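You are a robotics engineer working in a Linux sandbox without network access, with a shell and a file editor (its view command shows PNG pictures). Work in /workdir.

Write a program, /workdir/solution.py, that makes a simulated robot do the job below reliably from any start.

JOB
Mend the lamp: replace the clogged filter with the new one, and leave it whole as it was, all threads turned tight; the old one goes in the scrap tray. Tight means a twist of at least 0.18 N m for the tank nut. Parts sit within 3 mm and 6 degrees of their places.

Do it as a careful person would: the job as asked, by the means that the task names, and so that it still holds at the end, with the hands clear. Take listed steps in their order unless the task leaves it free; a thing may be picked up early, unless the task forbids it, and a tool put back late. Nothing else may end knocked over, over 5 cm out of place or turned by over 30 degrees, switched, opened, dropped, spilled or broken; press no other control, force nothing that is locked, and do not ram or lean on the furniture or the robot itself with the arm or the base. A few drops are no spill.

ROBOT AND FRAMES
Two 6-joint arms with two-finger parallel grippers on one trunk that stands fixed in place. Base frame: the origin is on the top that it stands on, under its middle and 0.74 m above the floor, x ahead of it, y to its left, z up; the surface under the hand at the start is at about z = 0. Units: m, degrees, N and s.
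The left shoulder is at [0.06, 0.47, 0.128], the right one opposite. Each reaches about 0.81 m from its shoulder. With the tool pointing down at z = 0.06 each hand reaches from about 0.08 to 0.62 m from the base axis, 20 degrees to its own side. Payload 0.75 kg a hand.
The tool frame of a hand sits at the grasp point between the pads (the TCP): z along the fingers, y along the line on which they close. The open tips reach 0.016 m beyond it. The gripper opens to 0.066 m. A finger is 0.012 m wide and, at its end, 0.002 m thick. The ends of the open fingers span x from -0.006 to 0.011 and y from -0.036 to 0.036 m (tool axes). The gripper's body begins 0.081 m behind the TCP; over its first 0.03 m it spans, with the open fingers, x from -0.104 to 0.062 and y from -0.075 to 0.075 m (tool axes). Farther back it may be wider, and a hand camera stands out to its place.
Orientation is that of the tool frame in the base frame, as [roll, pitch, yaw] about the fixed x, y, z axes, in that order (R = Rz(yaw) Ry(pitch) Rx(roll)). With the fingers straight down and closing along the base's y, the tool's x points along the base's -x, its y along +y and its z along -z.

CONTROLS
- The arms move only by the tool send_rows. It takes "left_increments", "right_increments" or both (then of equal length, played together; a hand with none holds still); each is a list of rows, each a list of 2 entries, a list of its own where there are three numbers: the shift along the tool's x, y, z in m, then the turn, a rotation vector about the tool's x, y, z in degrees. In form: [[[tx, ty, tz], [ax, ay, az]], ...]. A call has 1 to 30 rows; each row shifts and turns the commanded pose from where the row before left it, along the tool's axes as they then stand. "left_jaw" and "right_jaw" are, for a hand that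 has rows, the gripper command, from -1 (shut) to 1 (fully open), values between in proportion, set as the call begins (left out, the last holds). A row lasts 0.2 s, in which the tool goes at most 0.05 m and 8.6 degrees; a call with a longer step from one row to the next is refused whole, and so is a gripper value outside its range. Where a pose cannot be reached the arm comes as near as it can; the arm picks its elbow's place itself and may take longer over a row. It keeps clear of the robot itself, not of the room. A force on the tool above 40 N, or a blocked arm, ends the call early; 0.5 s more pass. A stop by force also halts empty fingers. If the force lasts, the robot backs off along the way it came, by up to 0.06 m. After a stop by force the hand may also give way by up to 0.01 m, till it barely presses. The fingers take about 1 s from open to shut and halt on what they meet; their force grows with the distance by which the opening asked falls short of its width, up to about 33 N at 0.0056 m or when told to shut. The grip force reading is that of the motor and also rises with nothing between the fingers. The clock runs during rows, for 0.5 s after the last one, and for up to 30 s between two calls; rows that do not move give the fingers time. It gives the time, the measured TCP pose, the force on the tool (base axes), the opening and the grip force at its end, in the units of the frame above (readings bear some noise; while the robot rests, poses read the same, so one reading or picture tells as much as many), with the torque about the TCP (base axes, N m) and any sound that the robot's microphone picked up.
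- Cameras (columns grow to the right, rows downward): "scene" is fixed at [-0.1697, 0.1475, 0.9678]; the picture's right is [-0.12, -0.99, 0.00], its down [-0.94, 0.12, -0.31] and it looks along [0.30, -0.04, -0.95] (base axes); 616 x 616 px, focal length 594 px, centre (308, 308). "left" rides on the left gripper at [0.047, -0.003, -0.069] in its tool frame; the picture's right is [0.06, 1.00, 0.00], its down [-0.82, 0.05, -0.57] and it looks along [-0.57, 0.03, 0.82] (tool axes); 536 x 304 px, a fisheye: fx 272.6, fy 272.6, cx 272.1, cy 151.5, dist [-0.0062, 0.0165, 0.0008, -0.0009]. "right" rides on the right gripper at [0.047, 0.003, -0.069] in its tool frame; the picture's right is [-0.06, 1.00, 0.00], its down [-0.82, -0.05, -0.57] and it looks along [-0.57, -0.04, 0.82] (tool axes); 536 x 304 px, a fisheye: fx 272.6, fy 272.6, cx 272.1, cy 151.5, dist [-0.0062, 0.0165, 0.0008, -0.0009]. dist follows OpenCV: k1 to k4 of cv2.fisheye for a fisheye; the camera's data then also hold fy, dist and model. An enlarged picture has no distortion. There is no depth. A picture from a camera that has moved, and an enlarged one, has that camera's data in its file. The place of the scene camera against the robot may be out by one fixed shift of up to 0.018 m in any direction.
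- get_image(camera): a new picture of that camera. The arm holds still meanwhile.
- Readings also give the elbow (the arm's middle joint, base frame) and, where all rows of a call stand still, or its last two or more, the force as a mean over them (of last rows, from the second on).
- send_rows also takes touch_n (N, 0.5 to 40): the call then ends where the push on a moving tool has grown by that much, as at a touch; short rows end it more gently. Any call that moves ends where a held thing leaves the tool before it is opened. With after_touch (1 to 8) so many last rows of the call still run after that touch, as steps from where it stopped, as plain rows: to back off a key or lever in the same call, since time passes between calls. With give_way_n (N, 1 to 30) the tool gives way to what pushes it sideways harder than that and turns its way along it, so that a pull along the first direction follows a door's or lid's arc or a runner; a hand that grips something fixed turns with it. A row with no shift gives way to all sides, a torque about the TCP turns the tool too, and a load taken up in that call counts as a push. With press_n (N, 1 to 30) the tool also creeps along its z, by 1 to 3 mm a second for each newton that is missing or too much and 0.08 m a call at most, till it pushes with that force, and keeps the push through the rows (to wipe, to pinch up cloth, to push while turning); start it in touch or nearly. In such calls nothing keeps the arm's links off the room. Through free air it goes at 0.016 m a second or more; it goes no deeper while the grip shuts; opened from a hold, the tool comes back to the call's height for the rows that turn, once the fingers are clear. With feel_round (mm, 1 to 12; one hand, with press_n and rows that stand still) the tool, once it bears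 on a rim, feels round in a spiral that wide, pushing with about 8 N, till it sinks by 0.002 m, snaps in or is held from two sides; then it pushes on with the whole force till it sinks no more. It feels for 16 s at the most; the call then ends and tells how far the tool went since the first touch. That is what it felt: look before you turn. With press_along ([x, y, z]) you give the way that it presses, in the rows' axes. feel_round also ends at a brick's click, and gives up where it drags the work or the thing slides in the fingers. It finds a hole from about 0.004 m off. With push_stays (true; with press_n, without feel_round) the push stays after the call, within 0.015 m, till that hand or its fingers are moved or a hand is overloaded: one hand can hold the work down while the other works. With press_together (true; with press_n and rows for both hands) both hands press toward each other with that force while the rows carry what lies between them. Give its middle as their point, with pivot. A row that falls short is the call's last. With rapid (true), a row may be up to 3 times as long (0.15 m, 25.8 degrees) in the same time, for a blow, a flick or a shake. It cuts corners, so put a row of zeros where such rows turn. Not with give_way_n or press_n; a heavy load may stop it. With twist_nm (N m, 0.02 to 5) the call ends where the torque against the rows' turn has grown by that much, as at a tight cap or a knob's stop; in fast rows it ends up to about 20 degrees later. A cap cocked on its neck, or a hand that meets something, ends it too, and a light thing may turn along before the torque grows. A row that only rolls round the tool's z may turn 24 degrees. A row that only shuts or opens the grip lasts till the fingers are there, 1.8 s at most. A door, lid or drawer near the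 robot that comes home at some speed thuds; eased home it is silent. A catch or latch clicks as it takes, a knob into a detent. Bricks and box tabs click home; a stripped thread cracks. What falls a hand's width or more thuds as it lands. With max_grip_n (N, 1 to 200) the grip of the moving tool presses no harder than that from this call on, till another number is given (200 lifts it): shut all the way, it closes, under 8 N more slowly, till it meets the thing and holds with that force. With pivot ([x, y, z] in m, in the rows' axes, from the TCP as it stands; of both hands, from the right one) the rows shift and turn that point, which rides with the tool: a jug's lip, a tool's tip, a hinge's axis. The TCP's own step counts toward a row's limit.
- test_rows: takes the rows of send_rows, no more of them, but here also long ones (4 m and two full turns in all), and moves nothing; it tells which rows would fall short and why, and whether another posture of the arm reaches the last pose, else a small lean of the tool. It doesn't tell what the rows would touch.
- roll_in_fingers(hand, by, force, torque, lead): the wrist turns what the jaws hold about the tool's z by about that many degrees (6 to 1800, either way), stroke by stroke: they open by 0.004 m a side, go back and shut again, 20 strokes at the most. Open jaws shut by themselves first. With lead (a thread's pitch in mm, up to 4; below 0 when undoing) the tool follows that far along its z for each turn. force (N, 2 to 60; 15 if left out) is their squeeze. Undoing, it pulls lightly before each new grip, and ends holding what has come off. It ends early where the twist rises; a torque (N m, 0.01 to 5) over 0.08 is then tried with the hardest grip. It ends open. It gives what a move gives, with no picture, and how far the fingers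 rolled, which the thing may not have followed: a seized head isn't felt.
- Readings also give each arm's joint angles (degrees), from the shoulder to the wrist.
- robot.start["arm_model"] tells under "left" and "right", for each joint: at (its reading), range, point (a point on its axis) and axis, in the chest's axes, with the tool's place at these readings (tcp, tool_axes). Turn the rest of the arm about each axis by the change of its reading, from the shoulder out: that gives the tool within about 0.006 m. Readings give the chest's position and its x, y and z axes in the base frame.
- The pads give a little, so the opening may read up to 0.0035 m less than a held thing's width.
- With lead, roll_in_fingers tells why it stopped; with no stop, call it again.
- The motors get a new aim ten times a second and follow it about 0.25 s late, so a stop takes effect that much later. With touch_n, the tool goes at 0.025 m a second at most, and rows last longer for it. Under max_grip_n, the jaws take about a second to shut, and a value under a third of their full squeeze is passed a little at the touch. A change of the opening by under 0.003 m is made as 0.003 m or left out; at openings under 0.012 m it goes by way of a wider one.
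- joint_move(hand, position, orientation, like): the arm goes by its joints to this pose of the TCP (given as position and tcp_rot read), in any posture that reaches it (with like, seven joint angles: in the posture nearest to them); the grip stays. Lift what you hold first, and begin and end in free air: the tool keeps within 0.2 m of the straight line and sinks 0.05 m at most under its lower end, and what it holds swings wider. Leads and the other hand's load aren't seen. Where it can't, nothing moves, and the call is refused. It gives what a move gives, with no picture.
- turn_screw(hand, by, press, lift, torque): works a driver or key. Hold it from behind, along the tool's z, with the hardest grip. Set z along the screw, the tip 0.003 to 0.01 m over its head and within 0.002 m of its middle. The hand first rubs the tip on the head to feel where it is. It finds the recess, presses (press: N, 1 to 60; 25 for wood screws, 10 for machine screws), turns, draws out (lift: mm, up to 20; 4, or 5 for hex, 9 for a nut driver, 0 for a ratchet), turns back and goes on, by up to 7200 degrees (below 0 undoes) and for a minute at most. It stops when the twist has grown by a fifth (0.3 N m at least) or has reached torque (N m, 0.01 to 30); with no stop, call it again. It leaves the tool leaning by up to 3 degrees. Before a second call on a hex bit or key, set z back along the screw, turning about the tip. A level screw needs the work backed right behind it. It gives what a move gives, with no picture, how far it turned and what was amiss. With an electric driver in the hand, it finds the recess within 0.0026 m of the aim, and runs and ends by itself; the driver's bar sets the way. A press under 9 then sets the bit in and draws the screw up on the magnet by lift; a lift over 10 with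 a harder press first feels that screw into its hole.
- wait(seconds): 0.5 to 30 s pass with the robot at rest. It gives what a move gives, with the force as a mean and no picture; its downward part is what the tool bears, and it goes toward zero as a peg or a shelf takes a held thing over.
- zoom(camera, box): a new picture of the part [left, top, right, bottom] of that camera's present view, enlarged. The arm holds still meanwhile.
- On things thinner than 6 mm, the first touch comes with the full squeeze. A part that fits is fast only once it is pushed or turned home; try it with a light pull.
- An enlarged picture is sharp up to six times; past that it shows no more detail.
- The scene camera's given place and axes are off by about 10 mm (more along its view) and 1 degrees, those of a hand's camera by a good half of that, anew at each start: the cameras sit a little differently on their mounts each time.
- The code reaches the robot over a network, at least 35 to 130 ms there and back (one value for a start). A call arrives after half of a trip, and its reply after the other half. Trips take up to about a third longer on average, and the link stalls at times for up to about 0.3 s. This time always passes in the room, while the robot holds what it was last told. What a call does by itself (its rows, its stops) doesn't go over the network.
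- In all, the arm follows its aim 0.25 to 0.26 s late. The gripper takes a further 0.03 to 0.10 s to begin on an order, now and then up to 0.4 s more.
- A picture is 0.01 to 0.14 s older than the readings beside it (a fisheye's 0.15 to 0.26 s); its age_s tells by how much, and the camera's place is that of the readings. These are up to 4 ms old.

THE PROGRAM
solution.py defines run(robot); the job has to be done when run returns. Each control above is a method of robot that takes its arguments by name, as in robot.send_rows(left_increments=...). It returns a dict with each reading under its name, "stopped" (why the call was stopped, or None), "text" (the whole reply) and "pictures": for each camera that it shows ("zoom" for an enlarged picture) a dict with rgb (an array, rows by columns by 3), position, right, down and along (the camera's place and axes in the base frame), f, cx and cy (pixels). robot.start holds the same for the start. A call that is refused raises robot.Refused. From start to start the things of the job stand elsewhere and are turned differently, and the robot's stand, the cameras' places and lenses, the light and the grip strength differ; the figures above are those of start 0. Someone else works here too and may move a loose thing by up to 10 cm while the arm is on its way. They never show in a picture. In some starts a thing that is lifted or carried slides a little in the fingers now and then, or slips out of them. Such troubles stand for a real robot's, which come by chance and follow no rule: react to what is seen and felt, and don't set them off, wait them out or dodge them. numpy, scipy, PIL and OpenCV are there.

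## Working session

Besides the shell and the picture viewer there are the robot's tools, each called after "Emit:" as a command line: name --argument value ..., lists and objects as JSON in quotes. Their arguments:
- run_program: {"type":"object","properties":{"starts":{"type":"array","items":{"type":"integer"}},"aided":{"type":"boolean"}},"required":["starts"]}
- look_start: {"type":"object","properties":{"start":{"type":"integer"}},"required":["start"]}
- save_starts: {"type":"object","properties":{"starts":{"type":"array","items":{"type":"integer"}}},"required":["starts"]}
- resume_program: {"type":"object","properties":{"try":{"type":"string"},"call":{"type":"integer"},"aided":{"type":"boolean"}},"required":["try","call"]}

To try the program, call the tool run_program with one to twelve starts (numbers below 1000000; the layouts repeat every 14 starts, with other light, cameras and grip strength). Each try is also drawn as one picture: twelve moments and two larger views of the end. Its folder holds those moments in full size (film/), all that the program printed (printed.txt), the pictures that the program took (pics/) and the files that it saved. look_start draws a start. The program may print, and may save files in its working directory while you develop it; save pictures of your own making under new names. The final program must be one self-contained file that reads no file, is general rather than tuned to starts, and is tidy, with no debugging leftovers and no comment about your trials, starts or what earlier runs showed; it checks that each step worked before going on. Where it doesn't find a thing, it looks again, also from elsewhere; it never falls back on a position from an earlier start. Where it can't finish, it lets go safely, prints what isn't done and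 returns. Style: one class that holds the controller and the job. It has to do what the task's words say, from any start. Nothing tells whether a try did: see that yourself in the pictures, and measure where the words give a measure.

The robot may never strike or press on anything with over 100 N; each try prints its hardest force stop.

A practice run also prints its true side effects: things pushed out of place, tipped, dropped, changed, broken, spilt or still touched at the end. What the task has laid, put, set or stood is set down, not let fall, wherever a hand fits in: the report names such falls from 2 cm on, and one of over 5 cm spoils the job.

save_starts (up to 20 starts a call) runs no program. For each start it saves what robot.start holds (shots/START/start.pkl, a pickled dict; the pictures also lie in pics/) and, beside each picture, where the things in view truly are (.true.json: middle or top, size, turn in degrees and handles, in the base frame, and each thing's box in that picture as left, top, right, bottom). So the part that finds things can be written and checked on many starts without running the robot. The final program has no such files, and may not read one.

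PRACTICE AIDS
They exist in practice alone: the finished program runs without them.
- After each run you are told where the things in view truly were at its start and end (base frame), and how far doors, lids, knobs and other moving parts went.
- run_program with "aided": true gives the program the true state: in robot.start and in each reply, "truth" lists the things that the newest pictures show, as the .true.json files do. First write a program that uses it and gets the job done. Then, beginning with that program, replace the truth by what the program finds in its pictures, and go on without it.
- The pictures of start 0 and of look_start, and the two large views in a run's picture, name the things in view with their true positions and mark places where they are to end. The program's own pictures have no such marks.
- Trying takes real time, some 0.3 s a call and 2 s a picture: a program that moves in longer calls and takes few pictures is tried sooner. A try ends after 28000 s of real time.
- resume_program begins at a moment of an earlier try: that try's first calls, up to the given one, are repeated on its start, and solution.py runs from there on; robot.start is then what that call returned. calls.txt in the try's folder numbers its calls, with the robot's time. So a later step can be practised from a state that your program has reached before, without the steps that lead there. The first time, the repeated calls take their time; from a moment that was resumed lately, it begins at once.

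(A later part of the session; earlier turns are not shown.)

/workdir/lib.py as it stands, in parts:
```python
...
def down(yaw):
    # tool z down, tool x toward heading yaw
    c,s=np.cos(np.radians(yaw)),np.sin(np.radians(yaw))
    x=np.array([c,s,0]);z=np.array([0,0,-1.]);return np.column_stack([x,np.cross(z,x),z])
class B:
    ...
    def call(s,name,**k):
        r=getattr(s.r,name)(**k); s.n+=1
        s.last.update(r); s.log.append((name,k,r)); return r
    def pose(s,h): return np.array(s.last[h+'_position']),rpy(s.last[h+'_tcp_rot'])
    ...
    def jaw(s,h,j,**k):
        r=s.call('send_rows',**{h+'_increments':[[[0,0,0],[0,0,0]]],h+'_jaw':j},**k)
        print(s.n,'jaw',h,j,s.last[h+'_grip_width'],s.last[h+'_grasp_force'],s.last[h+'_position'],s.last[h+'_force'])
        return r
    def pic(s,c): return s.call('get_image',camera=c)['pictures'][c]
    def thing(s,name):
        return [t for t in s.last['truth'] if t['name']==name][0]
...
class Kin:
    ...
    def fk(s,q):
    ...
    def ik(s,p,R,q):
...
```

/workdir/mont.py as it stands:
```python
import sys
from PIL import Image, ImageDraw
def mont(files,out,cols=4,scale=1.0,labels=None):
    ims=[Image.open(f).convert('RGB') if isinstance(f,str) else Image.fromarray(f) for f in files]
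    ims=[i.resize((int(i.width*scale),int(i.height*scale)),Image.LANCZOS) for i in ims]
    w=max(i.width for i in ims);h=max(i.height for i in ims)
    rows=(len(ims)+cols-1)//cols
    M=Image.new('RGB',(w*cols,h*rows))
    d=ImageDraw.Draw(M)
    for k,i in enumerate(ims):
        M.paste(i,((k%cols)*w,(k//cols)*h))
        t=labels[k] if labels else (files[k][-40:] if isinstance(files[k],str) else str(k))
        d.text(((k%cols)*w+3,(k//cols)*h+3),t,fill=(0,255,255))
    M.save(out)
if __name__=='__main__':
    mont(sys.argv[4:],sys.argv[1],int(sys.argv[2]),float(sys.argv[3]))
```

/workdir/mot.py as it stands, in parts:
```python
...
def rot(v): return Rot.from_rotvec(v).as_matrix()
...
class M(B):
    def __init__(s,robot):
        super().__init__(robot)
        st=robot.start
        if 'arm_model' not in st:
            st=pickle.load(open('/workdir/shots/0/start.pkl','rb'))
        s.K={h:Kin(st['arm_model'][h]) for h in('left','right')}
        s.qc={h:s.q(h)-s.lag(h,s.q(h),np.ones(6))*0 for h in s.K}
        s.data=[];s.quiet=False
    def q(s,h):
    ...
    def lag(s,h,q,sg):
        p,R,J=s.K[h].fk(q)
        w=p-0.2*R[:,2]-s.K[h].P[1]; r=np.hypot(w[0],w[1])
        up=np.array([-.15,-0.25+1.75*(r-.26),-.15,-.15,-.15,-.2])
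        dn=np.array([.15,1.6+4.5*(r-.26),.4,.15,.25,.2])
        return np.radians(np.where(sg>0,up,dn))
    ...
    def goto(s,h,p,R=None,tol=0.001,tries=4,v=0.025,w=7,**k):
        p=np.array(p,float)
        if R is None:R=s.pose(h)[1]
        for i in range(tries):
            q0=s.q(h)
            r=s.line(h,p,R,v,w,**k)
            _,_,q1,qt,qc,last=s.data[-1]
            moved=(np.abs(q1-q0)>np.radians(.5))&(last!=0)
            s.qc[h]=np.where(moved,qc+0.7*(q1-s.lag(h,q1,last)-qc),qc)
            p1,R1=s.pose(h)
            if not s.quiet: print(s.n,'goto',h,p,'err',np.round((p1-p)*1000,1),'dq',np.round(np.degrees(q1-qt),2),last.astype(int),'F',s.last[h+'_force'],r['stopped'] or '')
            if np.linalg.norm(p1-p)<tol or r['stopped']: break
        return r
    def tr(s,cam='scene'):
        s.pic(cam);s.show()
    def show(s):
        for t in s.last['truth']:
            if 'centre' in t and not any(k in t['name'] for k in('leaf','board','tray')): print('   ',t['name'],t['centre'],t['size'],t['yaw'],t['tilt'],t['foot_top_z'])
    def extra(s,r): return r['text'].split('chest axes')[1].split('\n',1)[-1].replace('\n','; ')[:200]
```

Emit:
run_program --starts '[0]' --aided true

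```text
start 0: the program ran to its end; ended at 31 s after 35 calls; force stops 0; side effects: cb tank is still touched; cb nut is still touched; picture: runs/008_start0/film.png
truly, at the start (base frame, m): carbide pot middle [0.166, -0.025, 0.064], turned -160.0 degrees; filter middle [0.009, 0.206, 0.021], turned -47.0 degrees; water tank middle [0.164, -0.02, 0.079], turned -160.0 degrees; tank nut middle [0.166, -0.025, 0.125], turned -160.0 degrees; scrap tray top [0.317, 0.166, 0.004], turned -103.0 degrees; carbide lamp leaflet middle [0.424, -0.16, 0.133], turned -83.0 degrees; scrap tray middle [0.317, 0.166, 0.011], turned -103.0 degrees; carbide lamp parts board middle [0.134, -0.235, 0.005], turned -99.0 degrees; carbide lamp parts board middle [0.076, 0.23, 0.005], turned -83.0 degrees
truly, at the end (base frame, m): carbide pot middle [0.166, -0.026, 0.064], turned -159.0 degrees; filter middle [0.009, 0.206, 0.021], turned -47.0 degrees; water tank middle [0.164, -0.021, 0.079], turned -158.0 degrees; tank nut middle [0.166, -0.026, 0.125], turned -118.0 degrees; scrap tray top [0.317, 0.166, 0.004], turned -103.0 degrees; carbide lamp parts board middle [0.076, 0.23, 0.005], turned -83.0 degrees; scrap tray middle [0.317, 0.166, 0.011], turned -103.0 degrees; carbide lamp parts board middle [0.134, -0.235, 0.005], turned -99.0 degrees; carbide lamp leaflet middle [0.424, -0.16, 0.133], turned -83.0 degrees
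.083, 0.078] -160.0 0 [0.04, 0.118]
    tank nut [0.166, -0.026, 0.125] [0.028, 0.028, 0.014] -149.0 0 [0.118, 0.132]
24.7 [ 0.1672 -0.0185  0.1337] [178.7, 1.3, -156.8] [1.4, 5.1, 16.9] [-0.56, 0.11, -0.18] : [[1.0, 0.0, 0.0001], [0.0, 1.0, 0.0], [-0.0001, 0.0, 1.0]]
    carbide pot [0.166, -0.026, 0.064] [0.082, 0.082, 0.128] -160.0 0 [0.0, 0.128]
    filter [0.009, 0.206, 0.021] [0.038, 0.038, 0.022] -47.0 0 [0.01, 0.032]
    water tank [0.164, -0.021, 0.079] [0.072, 0.083, 0.078] -160.0 0 [0.04, 0.118]
    tank nut [0.166, -0.026, 0.125] [0.028, 0.028, 0.014] -143.0 0 [0.118, 0.132]
26.2 [ 0.1669 -0.0183  0.1337] [178.6, 1.7, -151.3] [0.7, 3.2, 18.0] [-0.27, 0.02, -0.28] : [[1.0, 0.0, 0.0001], [0.0, 1.0, 0.0], [-0.0001, 0.0, 1.0]]
    carbide pot [0.166, -0.026, 0.064] [0.082, 0.082, 0.128] -160.0 0 [0.0, 0.128]
    filter [0.009, 0.206, 0.021] [0.038, 0.038, 0.022] -47.0 0 [0.01, 0.032]
    water tank [0.164, -0.021, 0.079] [0.072, 0.083, 0.078] -159.0 0 [0.04, 0.118]
    tank nut [0.166, -0.026, 0.125] [0.028, 0.028, 0.014] -137.0 0 [0.118, 0.132]
27.6 [ 0.1666 -0.0182  0.1338] [178.8, 1.8, -144.7] [0.3, 4.6, 19.3] [-0.62, 0.1, -0.16] : [[1.0, 0.0, 0.0001], [0.0, 1.0, 0.0], [-0.0001, 0.0, 1.0]]
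    carbide pot [0.166, -0.026, 0.064] [0.082, 0.082, 0.128] -159.0 0 [0.0, 0.128]
    filter [0.009, 0.206, 0.021] [0.038, 0.038, 0.022] -47.0 0 [0.01, 0.032]
    water tank [0.164, -0.021, 0.079] [0.072, 0.083, 0.078] -159.0 0 [0.04, 0.118]
    tank nut [0.166, -0.026, 0.125] [0.028, 0.028, 0.014] -131.0 0 [0.118, 0.132]
29.0 [ 0.1663 -0.0179  0.1338] [179.0, 2.0, -138.6] [0.0, 5.0, 22.0] [-0.78, -0.05, -0.17] : [[1.0, 0.0, 0.0001], [0.0, 1.0, 0.0], [-0.0001, 0.0, 1.0]]
    carbide pot [0.166, -0.026, 0.064] [0.082, 0.082, 0.128] -159.0 0 [0.0, 0.128]
    filter [0.009, 0.206, 0.021] [0.038, 0.038, 0.022] -47.0 0 [0.01, 0.032]
    water tank [0.164, -0.021, 0.079] [0.072, 0.083, 0.078] -159.0 0 [0.04, 0.118]
    tank nut [0.166, -0.026, 0.125] [0.028, 0.028, 0.014] -125.0 0 [0.118, 0.132]
30.5 [ 0.1659 -0.0179  0.1337] [179.2, 2.1, -132.4] [-0.1, 3.8, 18.6] [-0.68, -0.07, -0.16] : [[1.0, 0.0, 0.0001], [0.0, 1.0, 0.0], [-0.0001, 0.0, 1.0]]
    carbide pot [0.166, -0.026, 0.064] [0.082, 0.082, 0.128] -159.0 0 [0.0, 0.128]
    filter [0.009, 0.206, 0.021] [0.038, 0.038, 0.022] -47.0 0 [0.01, 0.032]
    water tank [0.164, -0.021, 0.079] [0.072, 0.083, 0.078] -158.0 0 [0.04, 0.118]
    tank nut [0.166, -0.026, 0.125] [0.028, 0.028, 0.014] -118.0 0 [0.118, 0.132]
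```

```bash
cd /workdir; cat $(ls -d runs/* | tail -1)/printed.txt | cut -c1-220 | grep -v '   filter'
```

```text
1 goto right [ 0.166 -0.025  0.2  ] err [-0.9 -0.3 10. ] dq [ 0.26 -0.8  -0.69 -0.37  0.47 -0.06] [ 1 -1  1  1 -1  1] F [3.9, 18.2, 5.3] 
2 goto right [ 0.166 -0.025  0.2  ] err [1.4 0.1 2.5] dq [-0.01 -0.43  0.18 -0.35 -0.45  0.27] [-1  1  1  1 -1  0] F [-0.3, 1.5, 5.2] 
3 goto right [ 0.166 -0.025  0.2  ] err [ 1.6 -1.3  0.1] dq [-0.09 -0.1   0.13 -0.34  0.09  0.3 ] [ 0  1 -1  1  1 -1] F [-3.4, -14.7, -6.4] 
4 goto right [ 0.166 -0.025  0.2  ] err [ 1.1 -0.9  0.5] dq [-0.02 -0.11  0.08 -0.32  0.06  0.07] [ 1  0 -1  1 -1 -1] F [-3.0, -15.3, -5.7] 
5 goto left [0.166 0.145 0.12 ] err [-0.6 -1.5  2.9] dq [ 0.52 -0.35 -0.19 -0.69 -0.47  0.34] [-1  1  1  1 -1 -1] F [0.8, -1.2, 4.6] 
6 goto left [0.166 0.145 0.12 ] err [ 0.3 -0.2  0.6] dq [-0.01 -0.12  0.2   0.95 -0.32 -0.89] [-1  1  1  1  1 -1] F [-0.6, -1.0, 3.9] 
7 goto right [ 0.166 -0.022  0.138] err [ 1.3 -1.9  1.4] dq [-0.04 -0.71  0.83 -0.4  -0.63  0.02] [ 1  1  1  1 -1  0] F [-0.2, 2.7, 4.9] 
8 goto right [ 0.166 -0.022  0.138] err [ 1.5 -1.5 -1.5] dq [-0.07 -0.02  0.32 -0.37 -0.08 -0.01] [ 1  1 -1  1  1  0] F [-1.9, -14.7, -2.9] 
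9 goto right [ 0.166 -0.022  0.138] err [ 1.4 -0.7  0.5] dq [-0.03  0.07 -0.2  -0.37  0.36  0.03] [ 1  0 -1  1  1  0] F [-2.9, -13.9, -3.4] 
10 goto right [ 0.166 -0.022  0.138] err [ 1.7 -0.1 -0.4] dq [-0.06  0.16 -0.17 -0.34  0.14 -0.01] [ 0  0  1  1 -1  0] F [1.4, 3.7, 4.1] 
right hand would fall short: row 11, 12, 13, 14, 15, 16 (row 11: joint 6 at its end (1 is at the shoulder); short by 0.002 m and 11.0 degrees; another posture of the arm reaches the last pose)
every row is in reach
14 jaw right -1 0.027 32.8 [0.1668, -0.022, 0.1369] [-0.9, -3.8, -0.2]
    carbide pot [0.165, -0.027, 0.065] [0.082, 0.082, 0.128] -160.0 1 [0.0, 0.13]
    water tank [0.163, -0.022, 0.08] [0.072, 0.083, 0.078] -160.0 1 [0.04, 0.12]
    tank nut [0.165, -0.028, 0.126] [0.028, 0.028, 0.014] -160.0 1 [0.118, 0.133]
[ 0.1675 -0.0195  0.1355] [2.2, 9.3, 22.1] [-0.48, 0.18, 0.06] : [[1.0, 0.0, 0.0001], [0.0, 1.0, 0.0], [-0.0001, 0.0, 1.0]]
[ 0.1675 -0.0194  0.1355] [3.3, 8.7, 20.5] [-0.48, 0.22, 0.11] : [[1.0, 0.0, 0.0001], [0.0, 1.0, 0.0], [-0.0001, 0.0, 1.0]]
[ 0.1675 -0.0194  0.1351] [2.3, 7.7, 18.5] [-0.37, 0.16, 0.05] : [[1.0, 0.0, 0.0001], [0.0, 1.0, 0.0], [-0.0001, 0.0, 1.0]]
    carbide pot [0.166, -0.026, 0.064] [0.082, 0.082, 0.128] -160.0 0 [0.0, 0.128]
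    water tank [0.164, -0.02, 0.079] [0.072, 0.083, 0.078] -160.0 0 [0.04, 0.118]
    tank nut [0.166, -0.026, 0.125] [0.028, 0.028, 0.014] -161.0 0 [0.118, 0.132]
20.5 [ 0.1678 -0.0193  0.1341] [178.7, 0.7, -175.4] [2.0, 6.7, 18.5] [-0.44, 0.17, -0.31] : [[1.0, 0.0, 0.0001], [0.0, 1.0, 0.0], [-0.0001, 0.0, 1.0]]
    carbide pot [0.166, -0.026, 0.064] [0.082, 0.082, 0.128] -160.0 0 [0.0, 0.128]
    water tank [0.164, -0.021, 0.079] [0.072, 0.083, 0.078] -160.0 0 [0.04, 0.118]
    tank nut [0.166, -0.026, 0.125] [0.028, 0.028, 0.014] -161.0 0 [0.118, 0.132]
21.9 [ 0.1676 -0.019   0.1338] [178.6, 0.9, -168.8] [1.1, 3.0, 12.9] [-0.34, 0.18, -0.15] : [[1.0, 0.0, 0.0001], [0.0, 1.0, 0.0], [-0.0001, 0.0, 1.0]]
    carbide pot [0.166, -0.026, 0.064] [0.082, 0.082, 0.128] -160.0 0 [0.0, 0.128]
    water tank [0.164, -0.021, 0.079] [0.072, 0.083, 0.078] -160.0 0 [0.04, 0.118]
    tank nut [0.166, -0.026, 0.125] [0.028, 0.028, 0.014] -155.0 0 [0.118, 0.132]
23.3 [ 0.1674 -0.0187  0.1336] [178.6, 1.1, -162.9] [1.3, 7.6, 21.1] [-0.73, -0.02, -0.25] : [[1.0, 0.0, 0.0001], [0.0, 1.0, 0.0], [-0.0001, 0.0, 1.0]]
    carbide pot [0.166, -0.026, 0.064] [0.082, 0.082, 0.128] -160.0 0 [0.0, 0.128]
    water tank [0.164, -0.021, 0.079] [0.072, 0.083, 0.078] -160.0 0 [0.04, 0.118]
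    tank nut [0.166, -0.026, 0.125] [0.028, 0.028, 0.014] -149.0 0 [0.118, 0.132]
24.7 [ 0.1672 -0.0185  0.1337] [178.7, 1.3, -156.8] [1.4, 5.1, 16.9] [-0.56, 0.11, -0.18] : [[1.0, 0.0, 0.0001], [0.0, 1.0, 0.0], [-0.0001, 0.0, 1.0]]
    carbide pot [0.166, -0.026, 0.064] [0.082, 0.082, 0.128] -160.0 0 [0.0, 0.128]
    water tank [0.164, -0.021, 0.079] [0.072, 0.083, 0.078] -160.0 0 [0.04, 0.118]
    tank nut [0.166, -0.026, 0.125] [0.028, 0.028, 0.014] -143.0 0 [0.118, 0.132]
26.2 [ 0.1669 -0.0183  0.1337] [178.6, 1.7, -151.3] [0.7, 3.2, 18.0] [-0.27, 0.02, -0.28] : [[1.0, 0.0, 0.0001], [0.0, 1.0, 0.0], [-0.0001, 0.0, 1.0]]
    carbide pot [0.166, -0.026, 0.064] [0.082, 0.082, 0.128] -160.0 0 [0.0, 0.128]
    water tank [0.164, -0.021, 0.079] [0.072, 0.083, 0.078] -159.0 0 [0.04, 0.118]
    tank nut [0.166, -0.026, 0.125] [0.028, 0.028, 0.014] -137.0 0 [0.118, 0.132]
27.6 [ 0.1666 -0.0182  0.1338] [178.8, 1.8, -144.7] [0.3, 4.6, 19.3] [-0.62, 0.1, -0.16] : [[1.0, 0.0, 0.0001], [0.0, 1.0, 0.0], [-0.0001, 0.0, 1.0]]
    carbide pot [0.166, -0.026, 0.064] [0.082, 0.082, 0.128] -159.0 0 [0.0, 0.128]
    water tank [0.164, -0.021, 0.079] [0.072, 0.083, 0.078] -159.0 0 [0.04, 0.118]
    tank nut [0.166, -0.026, 0.125] [0.028, 0.028, 0.014] -131.0 0 [0.118, 0.132]
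29.0 [ 0.1663 -0.0179  0.1338] [179.0, 2.0, -138.6] [0.0, 5.0, 22.0] [-0.78, -0.05, -0.17] : [[1.0, 0.0, 0.0001], [0.0, 1.0, 0.0], [-0.0001, 0.0, 1.0]]
    carbide pot [0.166, -0.026, 0.064] [0.082, 0.082, 0.128] -159.0 0 [0.0, 0.128]
    water tank [0.164, -0.021, 0.079] [0.072, 0.083, 0.078] -159.0 0 [0.04, 0.118]
    tank nut [0.166, -0.026, 0.125] [0.028, 0.028, 0.014] -125.0 0 [0.118, 0.132]
30.5 [ 0.1659 -0.0179  0.1337] [179.2, 2.1, -132.4] [-0.1, 3.8, 18.6] [-0.68, -0.07, -0.16] : [[1.0, 0.0, 0.0001], [0.0, 1.0, 0.0], [-0.0001, 0.0, 1.0]]
    carbide pot [0.166, -0.026, 0.064] [0.082, 0.082, 0.128] -159.0 0 [0.0, 0.128]
    water tank [0.164, -0.021, 0.079] [0.072, 0.083, 0.078] -158.0 0 [0.04, 0.118]
    tank nut [0.166, -0.026, 0.125] [0.028, 0.028, 0.014] -118.0 0 [0.118, 0.132]
```

```bash
cd /workdir; python3 - <<'E'
s=open('mot.py').read()
s=s.replace("""            s.qc[h]=np.where(moved,qc+0.7*(q1-s.lag(h,q1,last)-qc),qc)
""","""            est=np.clip(qc,q1-s.lag(h,q1,-np.ones(6)),q1-s.lag(h,q1,np.ones(6)))
            est=np.where(moved,q1-s.lag(h,q1,last),est)
            s.qc[h]=qc+0.75*(est-qc)
""")
s=s.replace("""    def tr(s,cam='scene'):""","""    def roll(s,h,deg,dz=0,step=20,**k):
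        n=int(np.ceil(abs(deg)/step))
        r=s.call('send_rows',**{h+'_increments':[[[0,0,dz/n],[0,0,deg/n]]]*n},**k)
        p,R,_=s.K[h].fk(s.qc[h])
        q=s.qc[h].copy();q[5]+=np.radians(deg)*(1 if h=='right' else -1)
        s.qc[h]=s.K[h].ik(p+R[:,2]*dz,R@rot([0,0,np.radians(deg)]),q)
        return r
    def tr(s,cam='scene'):""")
s=s.replace("print('   ',t['name'],t['centre'],t['size'],t['yaw'],t['tilt'],t['foot_top_z'])","print('  |',t['name'][-6:],t['centre'],t['yaw'],t['tilt'],end='')\n        print()")
open('mot.py','w').write(s)
E
cat > solution.py <<'E'
import sys,os
sys.path.insert(0,'/workdir')
from mot import *
def run(robot):
    b=M(robot)
    h='right'
    b.jaw(h,0.2)
    P=np.array([0.166,-0.022,0.141])
    b.goto(h,P,down(120))
    b.quiet=True
    for i in range(12):
        b.jaw(h,-1,max_grip_n=15)
        r=b.roll(h,-120)
        print(b.n,b.last['t'],b.pose(h)[0],b.last['right_tcp_rot'],b.last['right_force'],b.last['right_torque'],r['stopped'])
        b.call('send_rows',right_increments=[[[0,0,0],[0,0,0]]],right_jaw=0.2)
        b.tr('left')
        b.roll(h,120)
        z=b.thing('tank nut')['centre'][2]
        b.goto(h,P+[0,0,z-0.125],down(120),tol=0.0015)
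    b.call('zoom',camera='left',box=[180,80,320,220])
    pickle.dump(b.data,open('d.pkl','wb'))
E
```

```text
(no output)
```

Emit:
resume_program --try "008_start0" --call 35 --aided true

```text
start 0: the program ran to its end; ended at 134 s after 92 calls; force stops 0; side effects: none; picture: runs/009_start0/film.png
truly, at the start (base frame, m): carbide pot middle [0.166, -0.025, 0.064], turned -160.0 degrees; filter middle [0.009, 0.206, 0.021], turned -47.0 degrees; water tank middle [0.164, -0.02, 0.079], turned -160.0 degrees; tank nut middle [0.166, -0.025, 0.125], turned -160.0 degrees; scrap tray top [0.317, 0.166, 0.004], turned -103.0 degrees; carbide lamp leaflet middle [0.424, -0.16, 0.133], turned -83.0 degrees; scrap tray middle [0.317, 0.166, 0.011], turned -103.0 degrees; carbide lamp parts board middle [0.134, -0.235, 0.005], turned -99.0 degrees; carbide lamp parts board middle [0.076, 0.23, 0.005], turned -83.0 degrees
truly, at the end (base frame, m): carbide pot middle [0.171, -0.032, 0.064], turned -131.0 degrees; filter middle [0.009, 0.206, 0.021], turned -47.0 degrees; water tank middle [0.166, -0.029, 0.079], turned -129.0 degrees; tank nut middle [0.171, -0.032, 0.13], turned -147.0 degrees; scrap tray top [0.317, 0.166, 0.004], turned -103.0 degrees; carbide lamp parts board middle [0.076, 0.23, 0.005], turned -83.0 degrees; scrap tray middle [0.317, 0.166, 0.011], turned -103.0 degrees; carbide lamp parts board middle [0.134, -0.235, 0.005], turned -99.0 degrees; carbide lamp leaflet middle [0.424, -0.16, 0.133], turned -83.0 degrees
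 0.064] -140.0 0  | filter [0.009, 0.206, 0.021] -47.0 0  | r tank [0.161, -0.027, 0.079] -140.0 0  | nk nut [0.164, -0.031, 0.127] 119.0 0
38 jaw right -1 0.0275 12.5 [0.1627, -0.0214, 0.1427] [-3.9, -12.2, -0.2]
39 79.2 [ 0.164  -0.0212  0.1427] [180.0, -0.3, -120.5] [-2.2, -9.0, 2.5] [-0.01, -0.1, -0.01] None
  | de pot [0.165, -0.032, 0.064] -139.0 0  | filter [0.009, 0.206, 0.021] -47.0 0  | r tank [0.162, -0.028, 0.079] -138.0 0  | nk nut [0.165, -0.032, 0.128] -125.0 0
45 jaw right -1 0.027 12.9 [0.1648, -0.022, 0.1462] [2.3, 16.0, 2.5]
46 86.9 [ 0.1646 -0.0229  0.1474] [179.9, 0.5, -120.4] [1.3, 9.1, 2.1] [-0.05, 0.08, -0.07] None
  | de pot [0.166, -0.032, 0.064] -138.0 0  | filter [0.009, 0.206, 0.021] -47.0 0  | r tank [0.162, -0.028, 0.079] -136.0 0  | nk nut [0.166, -0.032, 0.128] -11.0 0
53 jaw right -1 0.0267 12.9 [0.1648, -0.0224, 0.1434] [-2.8, -9.1, -0.1]
54 95.4 [ 0.1654 -0.0231  0.1436] [-179.8, -0.5, -120.3] [-3.4, -11.6, 1.7] [0.14, -0.21, -0.04] None
  | de pot [0.167, -0.032, 0.064] -136.0 0  | filter [0.009, 0.206, 0.021] -47.0 0  | r tank [0.163, -0.029, 0.079] -135.0 0  | nk nut [0.167, -0.032, 0.128] 105.0 0
59 jaw right -1 0.0265 12.6 [0.1642, -0.022, 0.1458] [2.2, 12.8, 0.6]
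60 102.6 [ 0.1651 -0.023   0.147 ] [-180.0, 0.2, -120.6] [0.9, 2.3, 0.2] [0.22, 0.08, -0.06] None
  | de pot [0.168, -0.032, 0.064] -135.0 0  | filter [0.009, 0.206, 0.021] -47.0 0  | r tank [0.164, -0.029, 0.079] -133.0 0  | nk nut [0.168, -0.032, 0.129] -133.0 0
68 jaw right -1 0.0265 12.6 [0.1661, -0.0224, 0.1455] [1.7, 15.3, 3.1]
69 111.9 [ 0.1674 -0.0236  0.1467] [179.7, -0.1, -120.6] [1.7, 3.9, 0.7] [-0.29, 0.04, -0.05] None
  | de pot [0.169, -0.032, 0.064] -134.0 0  | filter [0.009, 0.206, 0.021] -47.0 0  | r tank [0.165, -0.029, 0.079] -132.0 0  | nk nut [0.169, -0.032, 0.129] -15.0 0
76 jaw right -1 0.0267 12.2 [0.1642, -0.0214, 0.1455] [2.8, 12.8, 1.6]
77 120.3 [ 0.166  -0.0237  0.1472] [-179.9, 0.1, -120.7] [2.7, 6.1, -0.3] [-0.1, 0.1, -0.07] None
  | de pot [0.17, -0.032, 0.064] -132.0 0  | filter [0.009, 0.206, 0.021] -47.0 0  | r tank [0.166, -0.029, 0.079] -130.0 0  | nk nut [0.17, -0.032, 0.13] 108.0 0
85 jaw right -1 0.0265 16.2 [0.1656, -0.0214, 0.1451] [-3.2, -17.2, -0.6]
86 129.8 [ 0.167  -0.0216  0.1455] [-179.6, -0.1, -120.6] [-2.2, -13.2, 2.5] [0.11, -0.01, -0.08] None
  | de pot [0.171, -0.032, 0.064] -131.0 0  | filter [0.009, 0.206, 0.021] -47.0 0  | r tank [0.167, -0.029, 0.079] -129.0 0  | nk nut [0.171, -0.032, 0.13] -131.0 0
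```

```bash
cd /workdir; d=$(ls -d runs/* | tail -1); cat $d/printed.txt | cut -c1-220; python3 mont.py m1.png 2 1 $(ls $d/pics/*.png | tail -2)
```

```text
1 jaw right 0.2 0.0395 0.0 [0.1643, -0.0168, 0.134] [0.8, 1.7, 0.3]
2 goto right [ 0.166 -0.022  0.141] err [  0.7  -5.4 -20.8] dq [-0.3  -0.51  4.84  0.14 -4.76 -0.33] [-1  1 -1  1  1  1] F [-2.7, -7.9, -4.1] 
3 goto right [ 0.166 -0.022  0.141] err [-0.5 -2.  -2.4] dq [ 0.07 -0.53  1.29 -0.15 -1.04  0.09] [ 1  1 -1 -1  1  1] F [-1.7, -10.3, -4.7] 
4 goto right [ 0.166 -0.022  0.141] err [-0.2 -1.   2.2] dq [ 0.06 -0.47  0.3  -0.15 -0.11  0.28] [-1  1 -1  1  1  0] F [-3.7, -12.0, -3.6] 
5 goto right [ 0.166 -0.022  0.141] err [ 0.  -0.8  2.7] dq [-0.17 -0.5   0.25  0.35 -0.12 -0.02] [-1  1 -1  1  1 -1] F [-3.3, -10.2, -2.1] 
6 jaw right -1 0.0275 12.8 [0.1654, -0.0215, 0.1434] [0.0, 0.0, 2.3]
7 42.1 [ 0.1654 -0.0199  0.1435] [179.5, 0.6, -120.3] [-2.5, -8.8, 0.2] [0.17, -0.12, -0.04] None
  | de pot [0.165, -0.026, 0.064] -157.0 0  | filter [0.009, 0.206, 0.021] -47.0 0  | r tank [0.163, -0.021, 0.079] -157.0 0  | nk nut [0.165, -0.026, 0.126] 2.0 0
14 jaw right -1 0.0275 12.9 [0.1654, -0.0217, 0.1408] [-3.5, -6.2, -0.3]
15 50.9 [ 0.1646 -0.0202  0.1407] [179.7, 0.4, -120.9] [-2.8, -5.4, -0.5] [0.36, -0.21, -0.05] None
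  | de pot [0.165, -0.027, 0.064] -156.0 0  | filter [0.009, 0.206, 0.021] -47.0 0  | r tank [0.163, -0.022, 0.079] -156.0 0  | nk nut [0.165, -0.027, 0.126] 122.0 0
20 jaw right -1 0.0275 12.2 [0.1654, -0.0216, 0.1415] [-2.3, -6.3, 0.2]
21 58.2 [ 0.1655 -0.0207  0.1416] [180.0, 0.2, -120.9] [-3.7, -9.1, 0.5] [0.33, -0.05, -0.05] None
  | de pot [0.165, -0.027, 0.064] -154.0 0  | filter [0.009, 0.206, 0.021] -47.0 0  | r tank [0.163, -0.023, 0.079] -154.0 0  | nk nut [0.165, -0.027, 0.126] -119.0 0
26 jaw right -1 0.0275 16.3 [0.1644, -0.0208, 0.1421] [2.3, 12.4, 0.8]
27 65.2 [ 0.1642 -0.0213  0.142 ] [179.7, 0.1, -120.8] [-0.1, 7.2, -0.8] [-0.18, -0.07, -0.02] None
  | de pot [0.165, -0.027, 0.064] -154.0 0  | filter [0.009, 0.206, 0.021] -47.0 0  | r tank [0.163, -0.023, 0.079] -153.0 0  | nk nut [0.165, -0.027, 0.127] 0.0 0
32 jaw right -1 0.0275 12.4 [0.1648, -0.0226, 0.1434] [-0.1, 6.0, 0.4]
33 72.2 [ 0.1656 -0.0234  0.1439] [-180.0, -0.3, -121.1] [-1.2, -2.8, -3.0] [0.32, -0.07, -0.03] None
  | de pot [0.164, -0.031, 0.064] -140.0 0  | filter [0.009, 0.206, 0.021] -47.0 0  | r tank [0.161, -0.027, 0.079] -140.0 0  | nk nut [0.164, -0.031, 0.127] 119.0 0
38 jaw right -1 0.0275 12.5 [0.1627, -0.0214, 0.1427] [-3.9, -12.2, -0.2]
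39 79.2 [ 0.164  -0.0212  0.1427] [180.0, -0.3, -120.5] [-2.2, -9.0, 2.5] [-0.01, -0.1, -0.01] None
  | de pot [0.165, -0.032, 0.064] -139.0 0  | filter [0.009, 0.206, 0.021] -47.0 0  | r tank [0.162, -0.028, 0.079] -138.0 0  | nk nut [0.165, -0.032, 0.128] -125.0 0
45 jaw right -1 0.027 12.9 [0.1648, -0.022, 0.1462] [2.3, 16.0, 2.5]
46 86.9 [ 0.1646 -0.0229  0.1474] [179.9, 0.5, -120.4] [1.3, 9.1, 2.1] [-0.05, 0.08, -0.07] None
  | de pot [0.166, -0.032, 0.064] -138.0 0  | filter [0.009, 0.206, 0.021] -47.0 0  | r tank [0.162, -0.028, 0.079] -136.0 0  | nk nut [0.166, -0.032, 0.128] -11.0 0
53 jaw right -1 0.0267 12.9 [0.1648, -0.0224, 0.1434] [-2.8, -9.1, -0.1]
54 95.4 [ 0.1654 -0.0231  0.1436] [-179.8, -0.5, -120.3] [-3.4, -11.6, 1.7] [0.14, -0.21, -0.04] None
  | de pot [0.167, -0.032, 0.064] -136.0 0  | filter [0.009, 0.206, 0.021] -47.0 0  | r tank [0.163, -0.029, 0.079] -135.0 0  | nk nut [0.167, -0.032, 0.128] 105.0 0
59 jaw right -1 0.0265 12.6 [0.1642, -0.022, 0.1458] [2.2, 12.8, 0.6]
60 102.6 [ 0.1651 -0.023   0.147 ] [-180.0, 0.2, -120.6] [0.9, 2.3, 0.2] [0.22, 0.08, -0.06] None
  | de pot [0.168, -0.032, 0.064] -135.0 0  | filter [0.009, 0.206, 0.021] -47.0 0  | r tank [0.164, -0.029, 0.079] -133.0 0  | nk nut [0.168, -0.032, 0.129] -133.0 0
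68 jaw right -1 0.0265 12.6 [0.1661, -0.0224, 0.1455] [1.7, 15.3, 3.1]
69 111.9 [ 0.1674 -0.0236  0.1467] [179.7, -0.1, -120.6] [1.7, 3.9, 0.7] [-0.29, 0.04, -0.05] None
  | de pot [0.169, -0.032, 0.064] -134.0 0  | filter [0.009, 0.206, 0.021] -47.0 0  | r tank [0.165, -0.029, 0.079] -132.0 0  | nk nut [0.169, -0.032, 0.129] -15.0 0
76 jaw right -1 0.0267 12.2 [0.1642, -0.0214, 0.1455] [2.8, 12.8, 1.6]
77 120.3 [ 0.166  -0.0237  0.1472] [-179.9, 0.1, -120.7] [2.7, 6.1, -0.3] [-0.1, 0.1, -0.07] None
  | de pot [0.17, -0.032, 0.064] -132.0 0  | filter [0.009, 0.206, 0.021] -47.0 0  | r tank [0.166, -0.029, 0.079] -130.0 0  | nk nut [0.17, -0.032, 0.13] 108.0 0
85 jaw right -1 0.0265 16.2 [0.1656, -0.0214, 0.1451] [-3.2, -17.2, -0.6]
86 129.8 [ 0.167  -0.0216  0.1455] [-179.6, -0.1, -120.6] [-2.2, -13.2, 2.5] [0.11, -0.01, -0.08] None
  | de pot [0.171, -0.032, 0.064] -131.0 0  | filter [0.009, 0.206, 0.021] -47.0 0  | r tank [0.167, -0.029, 0.079] -129.0 0  | nk nut [0.171, -0.032, 0.13] -131.0 0
```

View /workdir/m1.png

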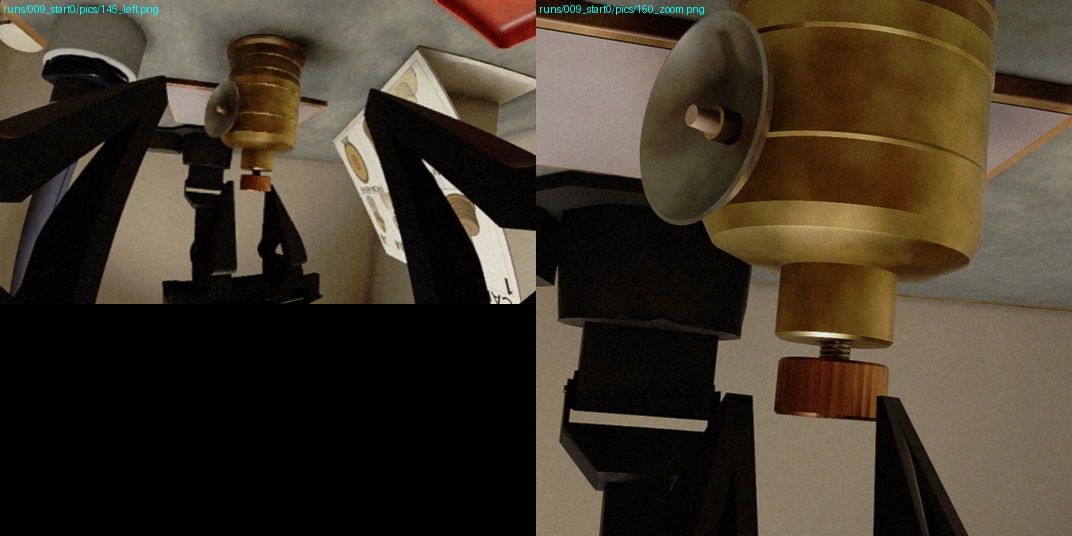

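```bash
cd /workdir; cat > solution.py <<'E'
import sys,os
sys.path.insert(0,'/workdir')
from mot import *
def run(robot):
    b=M(robot)
    h='right'
    P=np.array([0.167,-0.024,0.141])
    b.quiet=True
    b.goto(h,P+[0,0,0.005],down(120))
    for i in range(16):
        b.call('send_rows',right_increments=[[[0,0,0],[0,0,0]]],right_jaw=-1,max_grip_n=15)
        r=b.roll(h,-120)
        b.pic('left')
        z=b.thing('tank nut')['centre'][2]
        b.show()
        if i>=7:
            b.call('zoom',camera='left',box=[210,130,300,220])
        if z>0.1345: break
        b.call('send_rows',right_increments=[[[0,0,0],[0,0,0]]],right_jaw=0.2)
        b.roll(h,120)
        b.goto(h,P+[0,0,z-0.125],down(120),tol=0.0015)
    b.goto(h,P+[0,0,0.03],down(180));b.tr('left')
E
sed -i "s/if 'centre' in t and not any(k in t\['name'\] for k in('leaf','board','tray'))/if 'centre' in t and t['name'] not in s.hide and not any(k in t['name'] for k in('leaf','board','tray'))/; s/s.data=\[\];s.quiet=False/s.data=[];s.quiet=False;s.hide=['filter']/" mot.py
```

```text
(no output)
```

Emit:
resume_program --try "009_start0" --call 127 --aided true

```text
start 0: the program ran to its end; ended at 196 s after 57 calls; force stops 0; side effects: cb nut is still touched; picture: runs/010_start0/film.png
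truly, at the start (base frame, m): carbide pot middle [0.166, -0.025, 0.064], turned -160.0 degrees; filter middle [0.009, 0.206, 0.021], turned -47.0 degrees; water tank middle [0.164, -0.02, 0.079], turned -160.0 degrees; tank nut middle [0.166, -0.025, 0.125], turned -160.0 degrees; scrap tray top [0.317, 0.166, 0.004], turned -103.0 degrees; carbide lamp leaflet middle [0.424, -0.16, 0.133], turned -83.0 degrees; scrap tray middle [0.317, 0.166, 0.011], turned -103.0 degrees; carbide lamp parts board middle [0.134, -0.235, 0.005], turned -99.0 degrees; carbide lamp parts board middle [0.076, 0.23, 0.005], turned -83.0 degrees
truly, at the end (base frame, m): carbide pot middle [0.172, -0.033, 0.064], turned -121.0 degrees; filter middle [0.009, 0.206, 0.021], turned -47.0 degrees; water tank middle [0.167, -0.03, 0.079], turned -120.0 degrees; tank nut middle [0.173, -0.03, 0.151], turned 44.0 degrees; scrap tray top [0.317, 0.166, 0.004], turned -103.0 degrees; carbide lamp parts board middle [0.076, 0.23, 0.005], turned -83.0 degrees; scrap tray middle [0.317, 0.166, 0.011], turned -103.0 degrees; carbide lamp parts board middle [0.134, -0.235, 0.005], turned -99.0 degrees; carbide lamp leaflet middle [0.424, -0.16, 0.133], turned -83.0 degrees
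  | de pot [0.172, -0.029, 0.066] -130.0 3  | r tank [0.167, -0.025, 0.081] -129.0 3  | nk nut [0.172, -0.025, 0.132] -35.0 3
  | de pot [0.172, -0.03, 0.065] -129.0 2  | r tank [0.167, -0.027, 0.08] -128.0 2  | nk nut [0.172, -0.028, 0.132] 94.0 2
  | de pot [0.173, -0.03, 0.066] -129.0 2  | r tank [0.168, -0.026, 0.08] -127.0 2  | nk nut [0.173, -0.027, 0.133] -143.0 2
  | de pot [0.171, -0.031, 0.065] -124.0 1  | r tank [0.166, -0.028, 0.08] -122.0 1  | nk nut [0.171, -0.029, 0.133] -19.0 1
  | de pot [0.172, -0.03, 0.066] -123.0 2  | r tank [0.167, -0.027, 0.08] -121.0 2  | nk nut [0.172, -0.027, 0.134] 101.0 2
  | de pot [0.172, -0.03, 0.066] -122.0 3  | r tank [0.167, -0.026, 0.081] -120.0 3  | nk nut [0.172, -0.026, 0.134] -136.0 3
  | de pot [0.172, -0.033, 0.064] -121.0 0  | r tank [0.167, -0.03, 0.079] -120.0 0  | nk nut [0.172, -0.032, 0.133] -16.0 2
  | de pot [0.172, -0.03, 0.066] -121.0 2  | r tank [0.167, -0.027, 0.08] -120.0 2  | nk nut [0.171, -0.028, 0.135] 103.0 4
  | de pot [0.172, -0.033, 0.064] -121.0 0  | r tank [0.167, -0.03, 0.079] -120.0 0  | nk nut [0.173, -0.03, 0.152] 44.0 2
```

```bash
cd /workdir; d=$(ls -d runs/* | tail -1); tail -2 runs/009_start0/calls.txt; cat $d/printed.txt | cut -c1-220; python3 mont.py m1.png 4 0.5 $(ls $d/pics/*zoom.png) $(ls $d/pics/*.png | tail -1)
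```

```text
126 134.2 s send_rows
127 134.2 s zoom
  | de pot [0.172, -0.029, 0.066] -130.0 3  | r tank [0.167, -0.025, 0.081] -129.0 3  | nk nut [0.172, -0.025, 0.132] -35.0 3
  | de pot [0.172, -0.03, 0.065] -129.0 2  | r tank [0.167, -0.027, 0.08] -128.0 2  | nk nut [0.172, -0.028, 0.132] 94.0 2
  | de pot [0.173, -0.03, 0.066] -129.0 2  | r tank [0.168, -0.026, 0.08] -127.0 2  | nk nut [0.173, -0.027, 0.133] -143.0 2
  | de pot [0.171, -0.031, 0.065] -124.0 1  | r tank [0.166, -0.028, 0.08] -122.0 1  | nk nut [0.171, -0.029, 0.133] -19.0 1
  | de pot [0.172, -0.03, 0.066] -123.0 2  | r tank [0.167, -0.027, 0.08] -121.0 2  | nk nut [0.172, -0.027, 0.134] 101.0 2
  | de pot [0.172, -0.03, 0.066] -122.0 3  | r tank [0.167, -0.026, 0.081] -120.0 3  | nk nut [0.172, -0.026, 0.134] -136.0 3
  | de pot [0.172, -0.033, 0.064] -121.0 0  | r tank [0.167, -0.03, 0.079] -120.0 0  | nk nut [0.172, -0.032, 0.133] -16.0 2
  | de pot [0.172, -0.03, 0.066] -121.0 2  | r tank [0.167, -0.027, 0.08] -120.0 2  | nk nut [0.171, -0.028, 0.135] 103.0 4
  | de pot [0.172, -0.033, 0.064] -121.0 0  | r tank [0.167, -0.03, 0.079] -120.0 0  | nk nut [0.173, -0.03, 0.152] 44.0 2
```

View /workdir/m1.png

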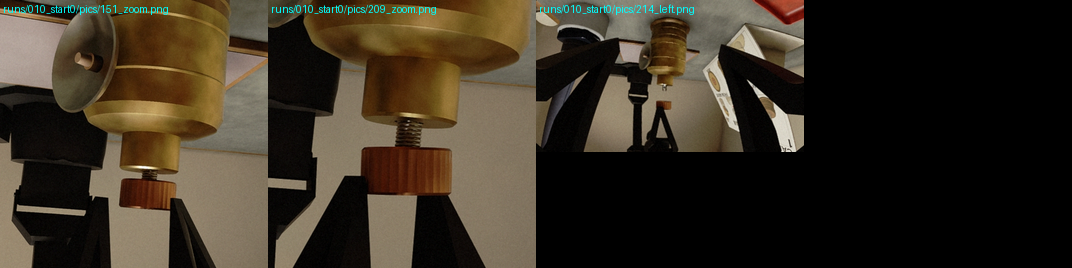

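```bash
cd /workdir; tail -1 runs/010_start0/calls.txt; cat > solution.py <<'E'
import sys,os
sys.path.insert(0,'/workdir')
from mot import *
def run(robot):
    b=M(robot)
    h='right'
    b.call('zoom',camera='left',box=[170,20,370,220])
    b.call('zoom',camera='left',box=[225,140,305,220])
    b.goto(h,[0.167,-0.024,0.18],down(180),tries=1)
    b.goto(h,[0.19,-0.18,0.18],down(180),tries=1)
    b.goto(h,[0.19,-0.18,0.06],down(180),tries=2);b.tr()
    b.goto(h,[0.19,-0.18,0.035],down(180),tries=2);b.tr()
    b.jaw(h,1);b.goto(h,[0.19,-0.18,0.18],down(180),tries=1);b.tr()
    b.goto(h,[0.169,-0.029,0.18],down(180),tries=2)
    b.pic(h);b.call('zoom',camera=h,box=[190,0,360,170])
    b.goto(h,[0.169,-0.029,0.118],down(180));b.pic(h);b.pic('left')
    b.jaw(h,-1,max_grip_n=200);b.tr('left');b.pic(h)
    for z in np.arange(0.13,0.235,0.015):
        b.goto(h,[0.169,-0.029,z],down(180),tries=1,v=0.006);b.tr('left')
    b.pic(h)
    b.call('zoom',camera='left',box=[170,20,370,220])
    b.call('zoom',camera='left',box=[170,104,370,304])
    print(b.last['truth'])
E
```

```text
184 195.5 s get_image
```

Emit:
resume_program --try "010_start0" --call 184 --aided true

```text
start 0: the program ran to its end; ended at 225 s after 43 calls; force stops 0; side effects: cb tank is still touched; picture: runs/011_start0/film.png
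truly, at the start (base frame, m): carbide pot middle [0.166, -0.025, 0.064], turned -160.0 degrees; filter middle [0.009, 0.206, 0.021], turned -47.0 degrees; water tank middle [0.164, -0.02, 0.079], turned -160.0 degrees; tank nut middle [0.166, -0.025, 0.125], turned -160.0 degrees; scrap tray top [0.317, 0.166, 0.004], turned -103.0 degrees; carbide lamp leaflet middle [0.424, -0.16, 0.133], turned -83.0 degrees; scrap tray middle [0.317, 0.166, 0.011], turned -103.0 degrees; carbide lamp parts board middle [0.134, -0.235, 0.005], turned -99.0 degrees; carbide lamp parts board middle [0.076, 0.23, 0.005], turned -83.0 degrees
truly, at the end (base frame, m): carbide pot middle [0.172, -0.033, 0.064], turned -121.0 degrees; filter middle [0.009, 0.206, 0.021], turned -47.0 degrees; filter cup middle [0.172, -0.034, 0.064], turned -122.0 degrees; water tank middle [0.169, -0.032, 0.18], turned -119.0 degrees; tank nut middle [0.193, -0.185, 0.017], turned 44.0 degrees; clogged filter middle [0.172, -0.034, 0.059], turned -121.0 degrees; scrap tray top [0.317, 0.166, 0.004], turned -103.0 degrees; carbide lamp parts board middle [0.076, 0.23, 0.005], turned -83.0 degrees; scrap tray middle [0.317, 0.166, 0.011], turned -103.0 degrees; carbide lamp parts board middle [0.134, -0.235, 0.005], turned -99.0 degrees; carbide lamp leaflet middle [0.424, -0.16, 0.133], turned -83.0 degrees
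 -0.11 -0.24] [-1  0 -1  1  1 -1] F [-0.3, 1.3, -9.4] 
  | de pot [0.172, -0.033, 0.064] -121.0 0  | er cup [0.172, -0.034, 0.064] -122.0 0  | r tank [0.169, -0.033, 0.149] -119.0 1  | nk nut [0.193, -0.185, 0.017] 44.0 0  | filter [0.172, -0.034, 0.059] -121.0 0
37 goto right [ 0.169 -0.029  0.205] err [0.7 0.  2.3] dq [-0.12 -0.17 -0.19  0.07  0.06 -0.01] [ 1  1 -1  1  1  1] F [-3.0, -15.3, -8.4] 
  | de pot [0.172, -0.033, 0.064] -121.0 0  | er cup [0.172, -0.034, 0.064] -122.0 0  | r tank [0.169, -0.032, 0.167] -120.0 1  | nk nut [0.193, -0.185, 0.017] 44.0 0  | filter [0.172, -0.034, 0.059] -121.0 0
39 goto right [ 0.169 -0.029  0.22 ] err [0.1 0.  1. ] dq [-0.04 -0.21  0.12  0.07 -0.21  0.06] [ 1  1 -1 -1  1  0] F [-4.0, -15.9, -9.0] 
  | de pot [0.172, -0.033, 0.064] -121.0 0  | er cup [0.172, -0.034, 0.064] -122.0 0  | r tank [0.169, -0.032, 0.18] -119.0 1  | nk nut [0.193, -0.185, 0.017] 44.0 0  | filter [0.172, -0.034, 0.059] -121.0 0
[{'name': 'carbide pot', 'centre': [0.172, -0.033, 0.064], 'size': [0.082, 0.082, 0.128], 'yaw': -121.0, 'tilt': 0, 'foot_top_z': [0.0, 0.128]}, {'name': 'filter', 'centre': [0.009, 0.206, 0.021], 'size': [0.038, 0.038, 0.022], 'yaw': -47.0, 'tilt': 0, 'foot_top_z': [0.01, 0.032]}, {'name': 'filter cup', 'centre': [0.172, -0.034, 0.064], 'size': [0.045, 0.045, 0.016], 'yaw': -122.0, 'tilt': 0, 'foot_top_z': [0.056, 0.073]}, {'name': 'water tank', 'centre': [0.169, -0.032, 0.18], 'size': [0.072, 0.083, 0.078], 'yaw': -119.0, 'tilt': 1, 'foot_top_z': [0.141, 0.22]}, {'name': 'tank nut', 'centre': [0.193, -0.185, 0.017], 'size': [0.028, 0.028, 0.014], 'yaw': 44.0, 'tilt': 0, 'foot_top_z': [0.01, 0.024]}, {'name': 'clogged filter', 'centre': [0.172, -0.034, 0.059], 'size': [0.038, 0.038, 0.022], 'yaw': -121.0, 'tilt': 0, 'foot_top_z':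 [0.048, 0.07]}, {'name': 'scrap tray', 'top': [0.317, 0.166, 0.004], 'size': [0.12, 0.09], 'yaw': -103.0}, {'name': 'carbide lamp parts board', 'centre': [0.076, 0.23, 0.005], 'size': [0.22, 0.24, 0.01], 'yaw': -83.0, 'tilt': 0, 'foot_top_z': [0.0, 0.01]}, {'name': 'scrap tray', 'centre': [0.317, 0.166, 0.011], 'size': [0.13, 0.1, 0.022], 'yaw': -103.0, 'tilt': 0, 'foot_top_z': [0.0, 0.022]}, {'name': 'carbide lamp parts board', 'centre': [0.134, -0.235, 0.005], 'size': [0.22, 0.24, 0.01], 'yaw': -99.0, 'tilt': 0, 'foot_top_z': [0.0, 0.01]}, {'name': 'carbide lamp leaflet', 'centre': [0.424, -0.16, 0.133], 'size': [0.42, 0.193, 0.265], 'yaw': -83.0, 'tilt': 0, 'foot_top_z': [0.0, 0.265]}]
```

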